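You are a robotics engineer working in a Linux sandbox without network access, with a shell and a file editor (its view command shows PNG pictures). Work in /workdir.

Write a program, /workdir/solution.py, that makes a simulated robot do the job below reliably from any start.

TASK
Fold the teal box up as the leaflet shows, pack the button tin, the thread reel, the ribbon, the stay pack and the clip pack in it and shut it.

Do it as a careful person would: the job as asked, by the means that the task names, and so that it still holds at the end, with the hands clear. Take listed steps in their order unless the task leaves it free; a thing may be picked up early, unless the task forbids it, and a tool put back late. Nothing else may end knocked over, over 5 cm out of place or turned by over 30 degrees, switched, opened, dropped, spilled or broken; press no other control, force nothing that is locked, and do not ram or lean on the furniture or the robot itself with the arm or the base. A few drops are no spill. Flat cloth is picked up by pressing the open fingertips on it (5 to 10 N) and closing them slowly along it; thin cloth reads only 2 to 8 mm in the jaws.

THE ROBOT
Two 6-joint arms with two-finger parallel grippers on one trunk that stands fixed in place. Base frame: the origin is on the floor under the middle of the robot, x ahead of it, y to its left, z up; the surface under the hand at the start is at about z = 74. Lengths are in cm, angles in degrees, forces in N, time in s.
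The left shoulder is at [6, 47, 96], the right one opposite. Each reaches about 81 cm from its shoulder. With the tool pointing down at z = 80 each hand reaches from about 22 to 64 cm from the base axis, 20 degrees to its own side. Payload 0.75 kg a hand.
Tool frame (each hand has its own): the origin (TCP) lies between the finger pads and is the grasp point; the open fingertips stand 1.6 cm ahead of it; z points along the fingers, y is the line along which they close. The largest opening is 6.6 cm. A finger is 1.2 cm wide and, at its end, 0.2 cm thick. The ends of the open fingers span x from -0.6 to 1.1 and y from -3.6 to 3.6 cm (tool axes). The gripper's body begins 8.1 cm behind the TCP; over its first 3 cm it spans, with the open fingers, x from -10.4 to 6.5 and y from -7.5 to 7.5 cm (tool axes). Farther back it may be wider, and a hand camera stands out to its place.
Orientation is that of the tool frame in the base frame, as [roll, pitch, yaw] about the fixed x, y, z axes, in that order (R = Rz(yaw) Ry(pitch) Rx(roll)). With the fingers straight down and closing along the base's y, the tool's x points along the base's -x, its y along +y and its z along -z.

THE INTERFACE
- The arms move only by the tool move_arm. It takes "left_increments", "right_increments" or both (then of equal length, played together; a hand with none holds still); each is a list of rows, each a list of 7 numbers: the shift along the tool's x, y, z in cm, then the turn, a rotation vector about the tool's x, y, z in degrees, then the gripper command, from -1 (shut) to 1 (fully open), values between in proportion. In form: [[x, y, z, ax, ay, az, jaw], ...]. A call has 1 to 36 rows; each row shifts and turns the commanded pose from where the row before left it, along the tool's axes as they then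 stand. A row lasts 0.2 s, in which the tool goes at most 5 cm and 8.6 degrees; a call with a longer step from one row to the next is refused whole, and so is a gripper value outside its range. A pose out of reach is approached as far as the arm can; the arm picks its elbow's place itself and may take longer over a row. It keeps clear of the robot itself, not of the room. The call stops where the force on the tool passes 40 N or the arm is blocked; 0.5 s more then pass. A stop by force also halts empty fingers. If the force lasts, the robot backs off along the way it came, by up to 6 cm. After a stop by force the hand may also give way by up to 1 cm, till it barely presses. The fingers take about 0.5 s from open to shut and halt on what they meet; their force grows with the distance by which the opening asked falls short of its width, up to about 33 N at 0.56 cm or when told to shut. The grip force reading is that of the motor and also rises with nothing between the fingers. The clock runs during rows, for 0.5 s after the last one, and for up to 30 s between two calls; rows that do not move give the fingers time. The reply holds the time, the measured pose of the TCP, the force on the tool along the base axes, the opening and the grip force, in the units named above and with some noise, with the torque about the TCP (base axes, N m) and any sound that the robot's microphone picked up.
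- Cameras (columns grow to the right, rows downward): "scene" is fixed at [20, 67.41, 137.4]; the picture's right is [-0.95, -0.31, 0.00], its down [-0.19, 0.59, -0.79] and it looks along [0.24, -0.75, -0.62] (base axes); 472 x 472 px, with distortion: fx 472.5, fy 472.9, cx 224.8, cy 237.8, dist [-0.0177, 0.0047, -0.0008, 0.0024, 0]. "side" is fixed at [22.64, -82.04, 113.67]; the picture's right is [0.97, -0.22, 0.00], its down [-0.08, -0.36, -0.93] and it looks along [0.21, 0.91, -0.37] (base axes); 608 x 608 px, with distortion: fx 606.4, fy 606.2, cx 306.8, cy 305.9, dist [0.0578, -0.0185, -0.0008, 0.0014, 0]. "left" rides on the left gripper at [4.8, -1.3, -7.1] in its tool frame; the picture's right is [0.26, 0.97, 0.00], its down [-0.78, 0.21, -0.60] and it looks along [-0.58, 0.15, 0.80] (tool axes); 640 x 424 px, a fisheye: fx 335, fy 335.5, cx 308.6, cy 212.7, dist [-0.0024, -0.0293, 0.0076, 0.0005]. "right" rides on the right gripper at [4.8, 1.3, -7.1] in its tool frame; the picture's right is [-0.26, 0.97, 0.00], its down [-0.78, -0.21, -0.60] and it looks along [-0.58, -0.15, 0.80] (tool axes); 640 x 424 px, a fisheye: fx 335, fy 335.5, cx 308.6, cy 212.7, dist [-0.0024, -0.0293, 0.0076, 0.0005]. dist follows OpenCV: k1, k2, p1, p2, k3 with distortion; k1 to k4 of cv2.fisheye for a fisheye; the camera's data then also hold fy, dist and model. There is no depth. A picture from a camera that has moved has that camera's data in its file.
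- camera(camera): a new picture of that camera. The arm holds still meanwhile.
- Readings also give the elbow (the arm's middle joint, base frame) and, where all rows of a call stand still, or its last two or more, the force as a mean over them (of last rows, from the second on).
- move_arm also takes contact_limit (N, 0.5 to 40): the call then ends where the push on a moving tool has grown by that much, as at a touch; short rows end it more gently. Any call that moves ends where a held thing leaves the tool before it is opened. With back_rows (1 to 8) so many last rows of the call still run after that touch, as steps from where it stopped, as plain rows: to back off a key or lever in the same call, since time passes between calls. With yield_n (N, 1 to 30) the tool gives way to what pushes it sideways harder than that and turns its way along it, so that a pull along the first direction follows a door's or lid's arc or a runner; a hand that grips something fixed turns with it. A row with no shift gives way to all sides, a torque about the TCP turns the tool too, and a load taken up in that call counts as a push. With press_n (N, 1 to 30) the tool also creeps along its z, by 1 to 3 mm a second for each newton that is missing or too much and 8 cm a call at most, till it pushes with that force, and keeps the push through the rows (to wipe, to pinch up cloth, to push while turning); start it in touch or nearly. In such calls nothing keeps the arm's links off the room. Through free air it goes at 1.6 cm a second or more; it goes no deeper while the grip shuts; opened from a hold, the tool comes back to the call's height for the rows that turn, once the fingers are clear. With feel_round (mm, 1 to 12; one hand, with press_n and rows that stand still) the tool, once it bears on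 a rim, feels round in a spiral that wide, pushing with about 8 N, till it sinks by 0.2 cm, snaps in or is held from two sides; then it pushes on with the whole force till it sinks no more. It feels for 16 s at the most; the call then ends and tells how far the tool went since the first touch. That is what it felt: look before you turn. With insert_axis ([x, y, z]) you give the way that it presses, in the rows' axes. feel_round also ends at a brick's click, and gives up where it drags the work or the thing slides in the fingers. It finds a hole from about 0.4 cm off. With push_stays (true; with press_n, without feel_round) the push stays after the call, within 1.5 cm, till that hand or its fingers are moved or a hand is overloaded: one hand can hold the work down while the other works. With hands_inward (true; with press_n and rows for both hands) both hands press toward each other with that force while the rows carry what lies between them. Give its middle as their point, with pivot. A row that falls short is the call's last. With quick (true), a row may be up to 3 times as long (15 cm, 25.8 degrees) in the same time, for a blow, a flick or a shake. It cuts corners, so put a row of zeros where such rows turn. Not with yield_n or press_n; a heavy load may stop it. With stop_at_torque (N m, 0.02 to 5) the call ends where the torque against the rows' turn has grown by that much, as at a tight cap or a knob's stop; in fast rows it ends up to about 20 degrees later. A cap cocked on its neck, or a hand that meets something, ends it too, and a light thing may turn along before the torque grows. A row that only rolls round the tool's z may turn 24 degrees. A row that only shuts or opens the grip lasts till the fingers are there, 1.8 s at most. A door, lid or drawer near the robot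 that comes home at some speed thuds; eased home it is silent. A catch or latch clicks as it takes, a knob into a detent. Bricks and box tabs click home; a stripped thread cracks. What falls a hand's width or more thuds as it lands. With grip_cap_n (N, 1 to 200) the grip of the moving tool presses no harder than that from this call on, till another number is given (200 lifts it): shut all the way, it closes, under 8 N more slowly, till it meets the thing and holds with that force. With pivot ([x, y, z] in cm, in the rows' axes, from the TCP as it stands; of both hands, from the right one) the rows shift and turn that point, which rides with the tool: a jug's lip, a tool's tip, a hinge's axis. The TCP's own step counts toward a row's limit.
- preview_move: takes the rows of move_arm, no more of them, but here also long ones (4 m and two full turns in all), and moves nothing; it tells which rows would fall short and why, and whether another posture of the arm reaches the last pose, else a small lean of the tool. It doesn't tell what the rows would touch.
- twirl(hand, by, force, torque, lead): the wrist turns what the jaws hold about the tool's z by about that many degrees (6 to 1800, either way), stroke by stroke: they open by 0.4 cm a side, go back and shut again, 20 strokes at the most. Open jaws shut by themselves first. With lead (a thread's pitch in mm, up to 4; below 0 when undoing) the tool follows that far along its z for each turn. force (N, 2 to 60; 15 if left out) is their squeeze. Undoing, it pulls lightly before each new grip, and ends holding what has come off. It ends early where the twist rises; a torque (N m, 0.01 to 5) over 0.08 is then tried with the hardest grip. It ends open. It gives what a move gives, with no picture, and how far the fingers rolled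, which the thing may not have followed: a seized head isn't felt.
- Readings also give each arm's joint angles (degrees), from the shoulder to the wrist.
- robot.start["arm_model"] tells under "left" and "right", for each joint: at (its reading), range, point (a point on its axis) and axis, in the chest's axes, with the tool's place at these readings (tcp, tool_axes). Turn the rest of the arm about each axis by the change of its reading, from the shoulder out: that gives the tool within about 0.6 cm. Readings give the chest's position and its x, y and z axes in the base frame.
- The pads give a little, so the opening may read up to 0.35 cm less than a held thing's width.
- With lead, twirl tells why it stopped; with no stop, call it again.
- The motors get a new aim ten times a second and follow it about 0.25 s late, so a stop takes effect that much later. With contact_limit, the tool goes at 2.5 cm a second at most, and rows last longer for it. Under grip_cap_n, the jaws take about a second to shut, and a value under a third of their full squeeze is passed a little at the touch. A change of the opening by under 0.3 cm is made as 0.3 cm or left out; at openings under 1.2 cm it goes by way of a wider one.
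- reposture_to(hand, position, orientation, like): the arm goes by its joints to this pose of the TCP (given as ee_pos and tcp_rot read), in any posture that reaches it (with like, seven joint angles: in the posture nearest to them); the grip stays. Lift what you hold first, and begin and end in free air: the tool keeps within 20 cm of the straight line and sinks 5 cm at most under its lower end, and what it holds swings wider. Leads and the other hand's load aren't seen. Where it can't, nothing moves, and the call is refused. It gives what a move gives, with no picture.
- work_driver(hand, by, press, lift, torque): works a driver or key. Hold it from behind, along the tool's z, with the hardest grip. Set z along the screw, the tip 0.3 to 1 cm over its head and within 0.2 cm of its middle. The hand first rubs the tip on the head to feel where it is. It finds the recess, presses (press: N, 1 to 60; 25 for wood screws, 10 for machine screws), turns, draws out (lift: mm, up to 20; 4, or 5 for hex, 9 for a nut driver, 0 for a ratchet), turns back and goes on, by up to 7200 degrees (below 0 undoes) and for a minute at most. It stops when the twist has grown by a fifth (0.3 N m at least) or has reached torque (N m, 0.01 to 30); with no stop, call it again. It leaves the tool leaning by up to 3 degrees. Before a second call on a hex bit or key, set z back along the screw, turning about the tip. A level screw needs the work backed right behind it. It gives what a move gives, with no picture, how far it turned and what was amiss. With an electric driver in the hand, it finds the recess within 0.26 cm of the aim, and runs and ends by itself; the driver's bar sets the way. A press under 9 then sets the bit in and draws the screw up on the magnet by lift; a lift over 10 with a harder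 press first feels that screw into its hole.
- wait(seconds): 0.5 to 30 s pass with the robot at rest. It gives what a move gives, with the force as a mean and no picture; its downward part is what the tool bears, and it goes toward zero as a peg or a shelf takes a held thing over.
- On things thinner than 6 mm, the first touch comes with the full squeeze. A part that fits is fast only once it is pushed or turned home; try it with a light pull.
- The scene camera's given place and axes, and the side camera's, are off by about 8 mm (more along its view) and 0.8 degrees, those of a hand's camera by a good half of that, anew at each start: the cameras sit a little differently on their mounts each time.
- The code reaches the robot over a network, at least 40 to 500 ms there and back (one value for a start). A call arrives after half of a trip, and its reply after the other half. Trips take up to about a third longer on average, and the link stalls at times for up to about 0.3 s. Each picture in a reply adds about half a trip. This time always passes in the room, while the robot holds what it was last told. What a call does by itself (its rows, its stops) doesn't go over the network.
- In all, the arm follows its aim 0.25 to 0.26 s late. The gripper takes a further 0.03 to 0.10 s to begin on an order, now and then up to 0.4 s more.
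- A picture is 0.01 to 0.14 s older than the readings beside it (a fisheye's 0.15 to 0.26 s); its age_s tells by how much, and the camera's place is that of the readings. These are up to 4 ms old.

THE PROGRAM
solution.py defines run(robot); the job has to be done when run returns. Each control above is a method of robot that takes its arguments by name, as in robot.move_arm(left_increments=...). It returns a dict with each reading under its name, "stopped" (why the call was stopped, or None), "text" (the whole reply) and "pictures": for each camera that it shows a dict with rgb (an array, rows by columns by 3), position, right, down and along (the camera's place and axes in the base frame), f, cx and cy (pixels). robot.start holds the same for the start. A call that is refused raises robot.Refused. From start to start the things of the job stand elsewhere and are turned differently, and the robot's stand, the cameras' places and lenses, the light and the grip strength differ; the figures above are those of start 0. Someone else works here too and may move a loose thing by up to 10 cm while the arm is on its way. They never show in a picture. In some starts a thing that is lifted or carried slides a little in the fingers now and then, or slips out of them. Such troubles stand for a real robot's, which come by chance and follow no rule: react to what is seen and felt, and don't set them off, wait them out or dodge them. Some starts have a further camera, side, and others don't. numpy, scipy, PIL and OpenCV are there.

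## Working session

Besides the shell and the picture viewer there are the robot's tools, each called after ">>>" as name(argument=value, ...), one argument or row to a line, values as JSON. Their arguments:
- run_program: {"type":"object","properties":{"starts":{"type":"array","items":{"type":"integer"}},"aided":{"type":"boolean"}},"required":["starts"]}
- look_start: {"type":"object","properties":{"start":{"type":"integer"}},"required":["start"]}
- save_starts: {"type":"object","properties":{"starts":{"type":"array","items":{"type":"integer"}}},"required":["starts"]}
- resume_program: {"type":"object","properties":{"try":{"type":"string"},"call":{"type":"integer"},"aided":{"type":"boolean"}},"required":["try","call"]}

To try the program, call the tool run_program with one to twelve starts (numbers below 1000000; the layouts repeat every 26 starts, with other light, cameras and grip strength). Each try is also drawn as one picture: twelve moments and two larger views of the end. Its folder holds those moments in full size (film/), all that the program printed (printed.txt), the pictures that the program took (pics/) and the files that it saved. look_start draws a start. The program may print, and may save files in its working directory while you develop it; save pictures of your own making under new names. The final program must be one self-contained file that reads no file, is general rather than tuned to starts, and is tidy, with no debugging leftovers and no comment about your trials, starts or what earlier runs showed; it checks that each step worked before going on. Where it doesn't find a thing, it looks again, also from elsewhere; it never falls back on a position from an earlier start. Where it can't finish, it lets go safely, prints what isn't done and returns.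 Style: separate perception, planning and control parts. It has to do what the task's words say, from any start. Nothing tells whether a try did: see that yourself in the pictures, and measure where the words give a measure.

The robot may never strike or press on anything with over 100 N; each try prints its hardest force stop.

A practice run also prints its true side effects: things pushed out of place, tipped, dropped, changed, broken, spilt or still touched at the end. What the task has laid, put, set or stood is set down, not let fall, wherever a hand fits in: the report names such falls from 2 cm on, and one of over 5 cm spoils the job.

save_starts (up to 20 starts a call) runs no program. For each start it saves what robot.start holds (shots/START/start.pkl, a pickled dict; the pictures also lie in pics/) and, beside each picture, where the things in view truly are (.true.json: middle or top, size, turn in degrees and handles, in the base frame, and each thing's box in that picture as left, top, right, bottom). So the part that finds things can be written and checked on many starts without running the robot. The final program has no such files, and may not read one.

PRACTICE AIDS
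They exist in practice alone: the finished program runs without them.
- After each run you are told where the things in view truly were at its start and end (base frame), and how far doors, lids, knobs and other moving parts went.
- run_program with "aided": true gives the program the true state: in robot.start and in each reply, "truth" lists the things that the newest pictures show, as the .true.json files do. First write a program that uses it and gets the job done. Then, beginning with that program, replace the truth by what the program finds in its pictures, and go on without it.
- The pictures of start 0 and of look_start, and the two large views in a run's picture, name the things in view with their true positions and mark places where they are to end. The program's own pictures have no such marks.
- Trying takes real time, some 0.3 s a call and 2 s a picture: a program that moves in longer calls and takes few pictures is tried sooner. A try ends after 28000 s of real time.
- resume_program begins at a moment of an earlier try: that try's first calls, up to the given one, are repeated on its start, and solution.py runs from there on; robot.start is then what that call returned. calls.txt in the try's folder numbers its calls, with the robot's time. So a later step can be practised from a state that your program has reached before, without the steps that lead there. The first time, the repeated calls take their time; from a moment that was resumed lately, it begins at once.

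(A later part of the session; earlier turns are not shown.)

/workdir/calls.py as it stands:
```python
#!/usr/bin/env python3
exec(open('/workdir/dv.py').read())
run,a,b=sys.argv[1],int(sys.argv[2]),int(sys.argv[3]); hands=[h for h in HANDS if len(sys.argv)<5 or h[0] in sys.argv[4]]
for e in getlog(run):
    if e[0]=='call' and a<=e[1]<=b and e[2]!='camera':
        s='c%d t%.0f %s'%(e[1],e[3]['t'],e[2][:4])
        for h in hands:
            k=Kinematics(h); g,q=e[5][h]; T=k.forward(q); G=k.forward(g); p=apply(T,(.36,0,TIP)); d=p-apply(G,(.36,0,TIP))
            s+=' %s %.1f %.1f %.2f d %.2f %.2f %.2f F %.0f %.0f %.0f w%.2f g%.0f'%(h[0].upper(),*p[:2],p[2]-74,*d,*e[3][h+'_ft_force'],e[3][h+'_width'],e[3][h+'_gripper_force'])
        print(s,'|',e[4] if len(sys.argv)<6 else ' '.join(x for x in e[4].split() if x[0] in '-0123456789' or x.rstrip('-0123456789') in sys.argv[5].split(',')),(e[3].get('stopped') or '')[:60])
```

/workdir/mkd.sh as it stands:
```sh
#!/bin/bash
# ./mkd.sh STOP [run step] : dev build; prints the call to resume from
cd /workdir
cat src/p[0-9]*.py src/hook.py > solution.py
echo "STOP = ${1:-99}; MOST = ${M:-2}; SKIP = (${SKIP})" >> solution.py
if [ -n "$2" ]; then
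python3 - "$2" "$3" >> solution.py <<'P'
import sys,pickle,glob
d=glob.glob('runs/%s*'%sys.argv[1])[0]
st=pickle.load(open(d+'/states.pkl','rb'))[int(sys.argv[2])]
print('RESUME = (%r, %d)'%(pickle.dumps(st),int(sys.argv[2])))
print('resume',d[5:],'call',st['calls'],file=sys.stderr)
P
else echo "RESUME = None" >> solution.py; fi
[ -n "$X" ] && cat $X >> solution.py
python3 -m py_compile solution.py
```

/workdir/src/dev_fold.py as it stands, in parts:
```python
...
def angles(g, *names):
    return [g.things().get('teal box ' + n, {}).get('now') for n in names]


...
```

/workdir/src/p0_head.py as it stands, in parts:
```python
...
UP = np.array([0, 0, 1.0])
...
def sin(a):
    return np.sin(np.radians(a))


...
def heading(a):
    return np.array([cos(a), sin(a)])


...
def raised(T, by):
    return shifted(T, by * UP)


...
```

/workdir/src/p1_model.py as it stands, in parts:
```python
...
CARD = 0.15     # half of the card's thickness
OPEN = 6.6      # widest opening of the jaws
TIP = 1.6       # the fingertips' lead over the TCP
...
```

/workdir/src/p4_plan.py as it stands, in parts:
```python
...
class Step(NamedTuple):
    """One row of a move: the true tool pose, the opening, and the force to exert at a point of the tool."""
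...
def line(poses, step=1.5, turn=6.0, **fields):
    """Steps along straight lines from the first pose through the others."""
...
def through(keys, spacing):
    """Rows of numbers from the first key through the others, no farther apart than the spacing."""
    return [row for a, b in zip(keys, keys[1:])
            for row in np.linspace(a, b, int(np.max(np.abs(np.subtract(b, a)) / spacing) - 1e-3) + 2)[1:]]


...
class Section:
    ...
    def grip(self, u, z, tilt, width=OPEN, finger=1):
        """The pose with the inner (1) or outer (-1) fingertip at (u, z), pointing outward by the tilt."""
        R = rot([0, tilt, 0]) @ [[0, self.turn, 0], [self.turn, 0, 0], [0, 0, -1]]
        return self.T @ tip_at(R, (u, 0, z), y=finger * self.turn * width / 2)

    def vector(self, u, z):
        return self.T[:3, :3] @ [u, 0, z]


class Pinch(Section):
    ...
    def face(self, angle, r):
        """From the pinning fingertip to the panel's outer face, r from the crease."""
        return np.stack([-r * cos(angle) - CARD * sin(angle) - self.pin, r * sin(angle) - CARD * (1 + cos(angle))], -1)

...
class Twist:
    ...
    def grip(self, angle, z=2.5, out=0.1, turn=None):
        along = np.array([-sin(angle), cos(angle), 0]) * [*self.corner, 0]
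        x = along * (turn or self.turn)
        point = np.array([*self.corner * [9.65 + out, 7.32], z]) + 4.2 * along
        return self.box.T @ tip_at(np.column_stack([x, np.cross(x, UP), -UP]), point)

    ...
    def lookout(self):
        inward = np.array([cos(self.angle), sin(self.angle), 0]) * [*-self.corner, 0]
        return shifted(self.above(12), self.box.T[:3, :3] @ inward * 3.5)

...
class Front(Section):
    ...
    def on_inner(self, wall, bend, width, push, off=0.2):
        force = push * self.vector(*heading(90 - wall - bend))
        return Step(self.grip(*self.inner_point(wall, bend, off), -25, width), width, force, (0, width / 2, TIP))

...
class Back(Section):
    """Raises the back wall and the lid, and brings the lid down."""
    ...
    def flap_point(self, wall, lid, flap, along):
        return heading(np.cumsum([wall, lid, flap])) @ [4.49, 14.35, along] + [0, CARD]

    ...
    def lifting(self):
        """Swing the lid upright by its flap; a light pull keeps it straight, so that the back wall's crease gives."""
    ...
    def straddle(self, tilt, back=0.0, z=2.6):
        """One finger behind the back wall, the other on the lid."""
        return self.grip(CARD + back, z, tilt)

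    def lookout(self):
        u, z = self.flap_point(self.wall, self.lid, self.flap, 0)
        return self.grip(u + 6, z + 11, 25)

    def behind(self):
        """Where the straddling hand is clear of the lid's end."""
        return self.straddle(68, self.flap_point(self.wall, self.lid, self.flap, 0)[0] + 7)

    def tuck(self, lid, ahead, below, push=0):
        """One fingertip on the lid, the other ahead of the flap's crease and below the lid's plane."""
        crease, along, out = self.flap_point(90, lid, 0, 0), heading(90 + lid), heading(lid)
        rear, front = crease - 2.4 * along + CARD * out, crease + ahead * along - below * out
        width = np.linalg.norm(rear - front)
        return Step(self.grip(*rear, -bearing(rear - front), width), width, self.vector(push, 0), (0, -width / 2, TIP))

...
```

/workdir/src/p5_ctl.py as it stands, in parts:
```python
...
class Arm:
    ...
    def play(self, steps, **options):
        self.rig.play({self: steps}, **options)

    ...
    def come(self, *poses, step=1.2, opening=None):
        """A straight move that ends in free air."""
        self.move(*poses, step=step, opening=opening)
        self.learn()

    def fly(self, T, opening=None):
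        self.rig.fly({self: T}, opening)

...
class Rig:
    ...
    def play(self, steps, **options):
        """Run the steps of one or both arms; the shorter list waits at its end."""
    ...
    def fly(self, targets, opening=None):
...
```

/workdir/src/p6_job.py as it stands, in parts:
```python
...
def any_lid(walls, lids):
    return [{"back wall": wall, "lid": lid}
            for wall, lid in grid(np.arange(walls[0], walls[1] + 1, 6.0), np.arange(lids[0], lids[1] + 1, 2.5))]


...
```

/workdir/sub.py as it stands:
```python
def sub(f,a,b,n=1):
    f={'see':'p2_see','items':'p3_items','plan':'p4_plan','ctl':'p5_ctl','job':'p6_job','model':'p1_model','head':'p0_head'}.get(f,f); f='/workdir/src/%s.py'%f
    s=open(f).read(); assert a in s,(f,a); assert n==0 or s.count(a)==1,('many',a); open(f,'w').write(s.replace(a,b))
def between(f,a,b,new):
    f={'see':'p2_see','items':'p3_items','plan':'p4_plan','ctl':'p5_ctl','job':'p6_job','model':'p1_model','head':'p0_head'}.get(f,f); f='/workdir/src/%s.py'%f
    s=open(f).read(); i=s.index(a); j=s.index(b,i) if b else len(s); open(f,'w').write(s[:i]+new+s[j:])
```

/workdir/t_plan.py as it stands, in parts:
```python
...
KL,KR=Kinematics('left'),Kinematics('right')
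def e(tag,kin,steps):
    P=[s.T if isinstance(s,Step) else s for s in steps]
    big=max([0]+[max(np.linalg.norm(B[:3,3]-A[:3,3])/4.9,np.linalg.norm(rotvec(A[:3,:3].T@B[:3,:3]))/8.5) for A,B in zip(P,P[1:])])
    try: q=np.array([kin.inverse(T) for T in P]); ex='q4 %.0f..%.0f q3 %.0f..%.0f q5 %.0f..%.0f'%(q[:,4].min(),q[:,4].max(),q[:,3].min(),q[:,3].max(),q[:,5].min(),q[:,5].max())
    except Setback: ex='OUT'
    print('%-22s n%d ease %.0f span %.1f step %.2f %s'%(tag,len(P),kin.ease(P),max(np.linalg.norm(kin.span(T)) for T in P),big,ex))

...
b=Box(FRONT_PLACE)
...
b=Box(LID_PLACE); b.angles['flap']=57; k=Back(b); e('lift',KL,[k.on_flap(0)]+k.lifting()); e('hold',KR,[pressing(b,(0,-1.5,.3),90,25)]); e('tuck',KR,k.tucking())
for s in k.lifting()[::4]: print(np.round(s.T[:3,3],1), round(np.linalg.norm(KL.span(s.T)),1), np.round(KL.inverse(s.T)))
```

```bash
cd /workdir && cat runs/064_start3/dev.txt | cut -c1-140; ./calls.py 064_start3 206 228 r FW,WT,IW
```

```text
== 8 roll in the inner wall and lock it c201 t429
  c206 t436 #6 137/0 @37.4 3.8 -17 err 0.31 -0.23 0.03 -1.3   
Setback: stopped in row 27 (right hand): the force on the tool passed its limit at 40 N (the readings are from after the stop); the commande
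  c216 t455 #19 365/16 @37.5 4.0 -18 err 0.01 -0.06 0.02 -0.5 FW49 WT7 IW11 | FW51 WT23 IW14
  c221 t467 #26 140/8 @37.7 3.9 -18 err 0.32 -0.29 0.07 -0.6 FW53 WT14 IW21 | WT23 IW14
    226 heard: click, click
  c232 t501 #39 82/2 @37.7 4.0 -18 err 0.32 -0.14 -0.01 -0.8   
== 9 fold in the lid's flap c232 t501
  c236 t507 #45 82/1 @37.7 3.9 -18 err 0.32 -0.17 -0.02 -0.7   
  c242 t522 #53 94/0 @39.2 2.7 -0 err -0.00 -0.24 -0.09 -1.4 FL2 | FL1
  c248 t536 #61 92/0 @39.0 2.5 -1 err -0.27 -0.17 -0.04 -1.6 FL5 | FL8
  c254 t548 #69 94/0 @39.2 1.7 -0 err -0.23 -0.27 -0.01 -1.5 FL17 | FL17
  c261 t565 #78 93/1 @39.3 1.1 -1 err -0.32 -0.02 -0.02 -1.0 FL44 | FL39
  c267 t579 #86 94/1 @39.4 0.8 -1 err -0.17 -0.18 -0.02 -0.9 FL53 | FL53
== 10 fold in the lid's right wing c267 t579
  c269 t583 #90 202/0 @39.5 1.1 -1 err -0.13 0.05 -0.01 -1.1 RW-0 | RW0
  c275 t596 #98 202/2 @39.0 1.0 -0 err -0.13 -0.08 0.01 -1.2 RW5 | RW7
  c281 t609 #106 198/1 @38.1 1.1 2 err -0.10 0.07 0.02 -1.2 RW10 | RW12
  c287 t625 #114 196/1 @37.1 1.0 5 err -0.12 -0.02 0.04 -1.3 RW10 | RW18
  c293 t641 #122 194/1 @35.8 0.8 7 err -0.22 -0.01 0.08 -1.7 RW38 | RW33
  c300 t660 #131 198/1 @35.0 0.6 10 err -0.12 -0.06 0.06 -1.1 RW69 | RW69
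Setback: the box has left its place
  c306 t666 #140 203/7 @35.0 0.6 10 err -0.13 -0.13 -0.02 -1.3 RW71 | RW69
  c308 t669 #144 89/1 @35.3 0.6 11 err 0.20 -0.12 -0.04 -0.5 RW63 | 
  c314 t683 #152 202/1 @39.2 2.9 -0 err -0.08 0.04 -0.01 -1.3 RW68 | RW69
  c320 t702 #160 204/2 @38.8 3.0 -0 err -0.16 -0.00 -0.00 -1.3 RW89 | RW90
== 11 fold in the lid's left wing c320 t702
  c322 t704 #164 245/1 @39.0 2.9 0 err 0.02 -0.12 0.00 -1.0 LW0 | LW1
  c328 t717 #172 241/0 @39.4 2.7 -1 err 0.06 -0.19 0.00 -0.9 LW4 | LW8
  c334 t730 #180 241/0 @39.8 2.5 -1 err -0.01 -0.15 0.04 -1.3 LW8 | LW21
  c340 t745 #188 234/1 @40.4 2.3 -2 err 0.06 -0.08 -0.01 -1.0 LW36 | LW40
  c347 t765 #197 242/2 @40.8 2.0 -2 err 0.06 -0.19 -0.00 -1.2 LW87 | LW86
  c353 t782 #205 240/0 @40.8 1.9 -2 err 0.05 -0.16 -0.01 -1.1 LW91 | LW91
== 12 raise the back wall c353 t782
  c356 t788 #210 80/0 @41.1 1.9 -2 err 0.29 -0.23 0.12 -1.1   
  c361 t797 #217 142/1 @40.7 1.9 -2 err 0.03 -0.09 -0.09 -1.1 BW0 L-0 | BW0
  c368 t816 #226 191/38 @40.6 1.8 -2 err 0.03 -0.19 -0.02 -0.7 BW23 L5 | BW26
  c375 t833 #235 185/5 @40.7 1.7 -2 err 0.07 -0.40 0.03 -1.5 BW27 L3 | BW29
== end t838 40.6 2.0 -1.0 FW89 WT82 IW98 LS89 LFE90 LBE85 RS89 RFE90 RBE86
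real 1221 s
c207 t437 move R 31.5 -14.3 8.80 d -0.31 0.04 0.16 F 6 8 -4 w6.60 g0 | 37.1 4.0 -16.0 WT1 IW12 
c208 t439 move R 32.5 -12.4 3.69 d 0.15 0.02 0.05 F -5 -5 5 w6.60 g0 | 37.1 4.0 -16.0 FW45 WT1 IW12 
c209 t445 move R 35.7 -2.3 4.80 d 0.28 0.32 2.75 F 3 4 3 w3.07 g0 | 37.2 4.1 -16.0 FW93 WT50 IW32 stopped in row 27 (right hand): the force on the tool passed
c210 t447 move R 34.5 -3.6 11.97 d -0.97 -1.04 9.92 F 2 2 -6 w6.59 g0 | 37.2 4.1 -16.0 FW51 WT23 IW14 
c211 t450 move R 34.4 -3.6 12.01 d -0.99 -1.04 9.95 F 1 1 -7 w6.59 g0 | 37.5 4.1 -17.0 FW51 WT23 IW14 
c212 t451 repo R 34.4 -3.6 12.01 d 0.00 0.00 0.00 F 1 1 -7 w6.59 g0 | 37.5 4.1 -17.0 FW51 WT23 IW14 
c213 t452 repo R 34.4 -3.8 11.60 d -0.04 -0.15 -0.41 F -2 -4 2 w6.59 g0 | 37.5 4.1 -17.0 FW51 WT23 IW14 
c214 t455 move R 30.5 -19.5 20.45 d 0.25 0.25 0.05 F 6 7 -1 w6.59 g0 | 37.5 4.1 -17.0 FW51 WT23 IW14 
c217 t460 move R 30.5 -19.5 20.45 d 0.25 0.25 0.05 F 6 8 -0 w6.59 g0 | 37.5 4.1 -17.0 
c218 t462 move R 30.5 -19.5 20.45 d 0.25 0.25 0.05 F 6 7 -0 w6.59 g0 | 37.5 4.1 -17.0 
c219 t464 move R 30.5 -19.5 20.45 d 0.25 0.25 0.05 F 5 7 -1 w6.59 g0 | 37.4 4.2 -17.0 
c220 t467 move R 33.2 -9.1 14.41 d -0.08 0.08 -0.04 F -4 -6 0 w6.59 g0 | 37.4 4.2 -17.0 WT23 IW14 
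c222 t473 move R 32.4 -12.7 10.39 d -0.13 -0.08 0.05 F 8 8 -5 w6.59 g0 | 37.4 4.2 -17.0 WT23 IW14 
c223 t475 move R 33.1 -10.7 5.36 d -0.03 0.03 0.02 F -4 -5 4 w6.59 g0 | 37.4 4.2 -17.0 FW51 WT23 IW14 
c224 t483 move R 35.4 -2.4 1.46 d -0.33 0.05 -0.46 F -0 0 9 w2.32 g3 | 37.4 4.2 -17.0 FW89 WT97 IW61 
c225 t485 move R 35.2 -2.8 1.47 d -0.27 0.23 -0.14 F 8 15 -4 w1.18 g21 | 37.4 4.2 -17.0 FW89 WT71 IW103 
c226 t490 move R 35.5 -3.3 7.53 d -0.01 -0.18 -0.54 F 8 13 -4 w2.23 g0 | 37.4 4.1 -17.0 FW90 WT79 IW100 
c227 t493 move R 35.5 -3.0 7.64 d -0.02 -0.11 -0.33 F 8 12 -4 w0.00 g23 | 37.4 4.1 -17.0 FW90 WT79 IW100 
c228 t494 move R 35.6 -3.0 5.48 d 0.02 -0.08 -0.19 F -0 -0 2 w0.00 g23 | 37.4 4.1 -17.0 FW90 WT79 IW100 
```

```bash
cd /workdir && cat > /tmp/e4.py <<'E'
import sys; sys.path.insert(0,'/workdir')
from sub import sub, between
between('plan','    @staticmethod\n    def inner_point','    def before_raising','')
between('plan','    def on_inner','    def clamping','''    def on_inner(self, wall, bend, width, tilt, push, off=0.2):
        """The inner fingertip on the inner wall, which is bent by so much from the front wall."""
        point = heading(180 - wall - np.array([0, 0.38 * bend, bend, bend - 90])) @ [4.51, 0.66, 3.2, off] + [0, CARD]
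        force = push * self.vector(*heading(90 - wall - bend))
        return Step(self.grip(*point, tilt, width), width, force, (0, width / 2, TIP))

    def on_outer(self, wall, r, width, tilt, push=0):
        """The outer fingertip on the front wall, r from its crease."""
        point = heading(np.array([180, 270]) - wall) @ [r, CARD] + [0, CARD]
        return Step(self.grip(*point, tilt, width, -1), width, -push * UP, (0, width / 2, TIP))

    def rolling(self):
        """Steps that stand the front wall up between the jaws and turn the inner wall over its top."""
        wall, bend = self.wall, self.bend
        if bend > 70:
            keys = [(wall - 25, 3.2, OPEN, -25), (90, 3.2, OPEN, -25), (90, 3.2, 4.4, -25), (90, 2.6, 3.7, -15)]
            return [self.on_outer(*key) for key in through(keys, (5, 0.15, 0.6, 3))]
        keys = [(wall, bend, OPEN, -25, 0, 2.2), (wall, bend, OPEN, -25, 0, 0.2),
                (86, max(28, bend), OPEN, -25, 3.5, 0.2), (90, max(60, bend), 6.2, -25, 7, 0.2),
                (90, 95, 5.1, -20, 8, 0.2), (90, 118, 3.8, -15, 9, 0.2)]
        return [self.on_inner(*key) for key in through(keys, (5, 7, 0.4, 3, 2, 0.7))]

    def sinking(self):
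        """The outer finger backs the front wall while the inner one drags down the inner wall's face."""
        keys = [(90, 2.6, 3.7, -15, 9), (90, 2.5, 3.1, 0, 10), (90, 1.95, 2.5, 0, 12), (90, 1.65, 2.2, 0, 12)]
        return [self.on_outer(*key) for key in through(keys, (1, 0.2, 0.2, 3.5, 3))]

''')
between('plan','    def straddle','    def lookout(self):\n        u, z','''    def straddle(self, tilt, back=0.0, z=2.6):
        """One finger behind the back wall, the other on the lid."""
        return self.grip(CARD + back, z, tilt)

''')
between('plan','    def behind(self):','    def tuck(','''    def standing_up(self):
        """The upper fingertip goes in under the lid's end and lifts it, till the lower one meets the back wall."""
        u, z = np.clip(self.flap_point(self.wall, self.lid, self.flap, 0) - [0, 1.5], (6, 4), (20, 8.7))
        width = min((z - 1.5) / sin(68), OPEN)
        keys = [(u + 5, z, width), (u - 2, z, width), (u - 4, 8.7, OPEN), (-0.3, 8.7, OPEN)]
        steps = [Step(self.grip(u, z, 68, w, -1), w) for u, z, w in keys[:1] + through(keys, (1.2, 1, 0.6))]
        return steps + line([steps[-1].T, self.straddle(68)], 0.7)

''')
between('job','        left.fly(raised(back.behind(), 12), OPEN)','        left.push_to','''        start, *steps = back.standing_up()
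        left.fly(raised(start.T, 12), start.opening)
        left.come(start.T, step=2)
        self.box.angles.update({"back wall": 50, "lid": 39})
        left.play(steps)
''')
sub('job','if back.wall >= 25:','if back.wall >= 15 and back.wall + back.lid >= 23:')
sub('job','[any_lid((24, 90), (0, 95))]','[any_lid((12, 90), (0, 95))]')
sub('job','{"back wall": 30, "lid": 8}','{"back wall": 27, "lid": 3}')
E
python3 /tmp/e4.py; python3 - <<'E'
s=open('/workdir/t_plan.py').read()
s=s[:s.index('for s in k.lifting()[::4]')]+'''
for w,l in ((20,3),(27,0),(50,15),(50,39),(80,80)):
    b.angles.update({'back wall':w,'lid':l}); k=Back(b); e('look',KL,[k.lookout()]); st=k.standing_up(); e('stand',KL,line([raised(st[0].T,12),st[0].T])+st+line([k.straddle(68),k.straddle(38,.3,2.8)]))
'''
open('/workdir/t_plan.py','w').write(s)
E
python3 t_plan.py | grep -v '^    \[' | tail -15;  python3 t_plan.py | grep -A20 -m1 ^roll | tail -13; M=6 SKIP='1,2,3,4,5,6,7,8,9,10,11,12,' ./mkd.sh 18
```

```text
roll                   n43 ease 4 span 52.2 step 0.35 q4 16..62 q3 -0..35 q5 36..76
roll                   n38 ease 15 span 52.2 step 0.35 q4 21..62 q3 -0..20 q5 56..76
lift                   n44 ease 10 span 58.0 step 0.74 q4 38..112 q3 -19..58 q5 -40..49
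hold                   n1 ease 20 span 51.9 step 0.00 q4 40..40 q3 25..25 q5 -57..-57
tuck                   n62 ease 25 span 54.6 step 0.45 q4 34..71 q3 1..74 q5 -19..51
look                   n1 ease 61 span 38.7 step 0.00 q4 63..63 q3 28..28 q5 -0..-0
stand                  n39 ease 28 span 42.5 step 0.71 q4 34..78 q3 61..105 q5 -71..-12
look                   n1 ease 59 span 39.5 step 0.00 q4 65..65 q3 27..27 q5 2..2
stand                  n36 ease 28 span 42.5 step 0.71 q4 34..78 q3 61..105 q5 -70..-12
look                   n1 ease 50 span 45.8 step 0.00 q4 74..74 q3 23..23 q5 20..20
stand                  n30 ease 28 span 42.5 step 0.71 q4 34..71 q3 61..105 q5 -68..-12
look                   n1 ease 49 span 48.9 step 0.00 q4 75..75 q3 22..22 q5 29..29
stand                  n27 ease 28 span 42.5 step 0.71 q4 34..68 q3 61..105 q5 -67..-12
look                   n1 ease 30 span 54.1 step 0.00 q4 66..66 q3 18..18 q5 43..43
stand                  n27 ease 28 span 42.5 step 0.71 q4 34..68 q3 61..105 q5 -68..-12
    [ 2.21  7.67 -3.56  4.99] [ 3.9 -4. ]
    [ 2.93  7.04 -2.69  4.42] [ 3.5 -6.1]
    [ 3.33  6.32 -1.97  4.07] [ 2.  -7.1]
    [ 3.55  5.52 -1.41  3.62] [ 0.3 -7.8]
    [ 3.59  4.78 -0.93  3.24] [-1.5 -8.1]
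    [ 3.48  4.12 -0.48  2.96] [-3.3 -8.1]
    [ 3.35  3.47 -0.15  2.73] [ 0.  -9.2]
    [ 3.17  3.04 -0.15  2.69] [ 0.  -9.6]
    [ 2.95  2.65 -0.15  2.65] [  0. -10.]
    [ 2.55  2.28 -0.15  2.28] [  0.  -11.3]
    [ 2.2   1.95 -0.15  1.95] [  0. -12.]
    [ 2.05  1.8  -0.15  1.8 ] [0. 0.]
    [ 1.45  1.86 -0.15  1.82] [0. 0.]
```

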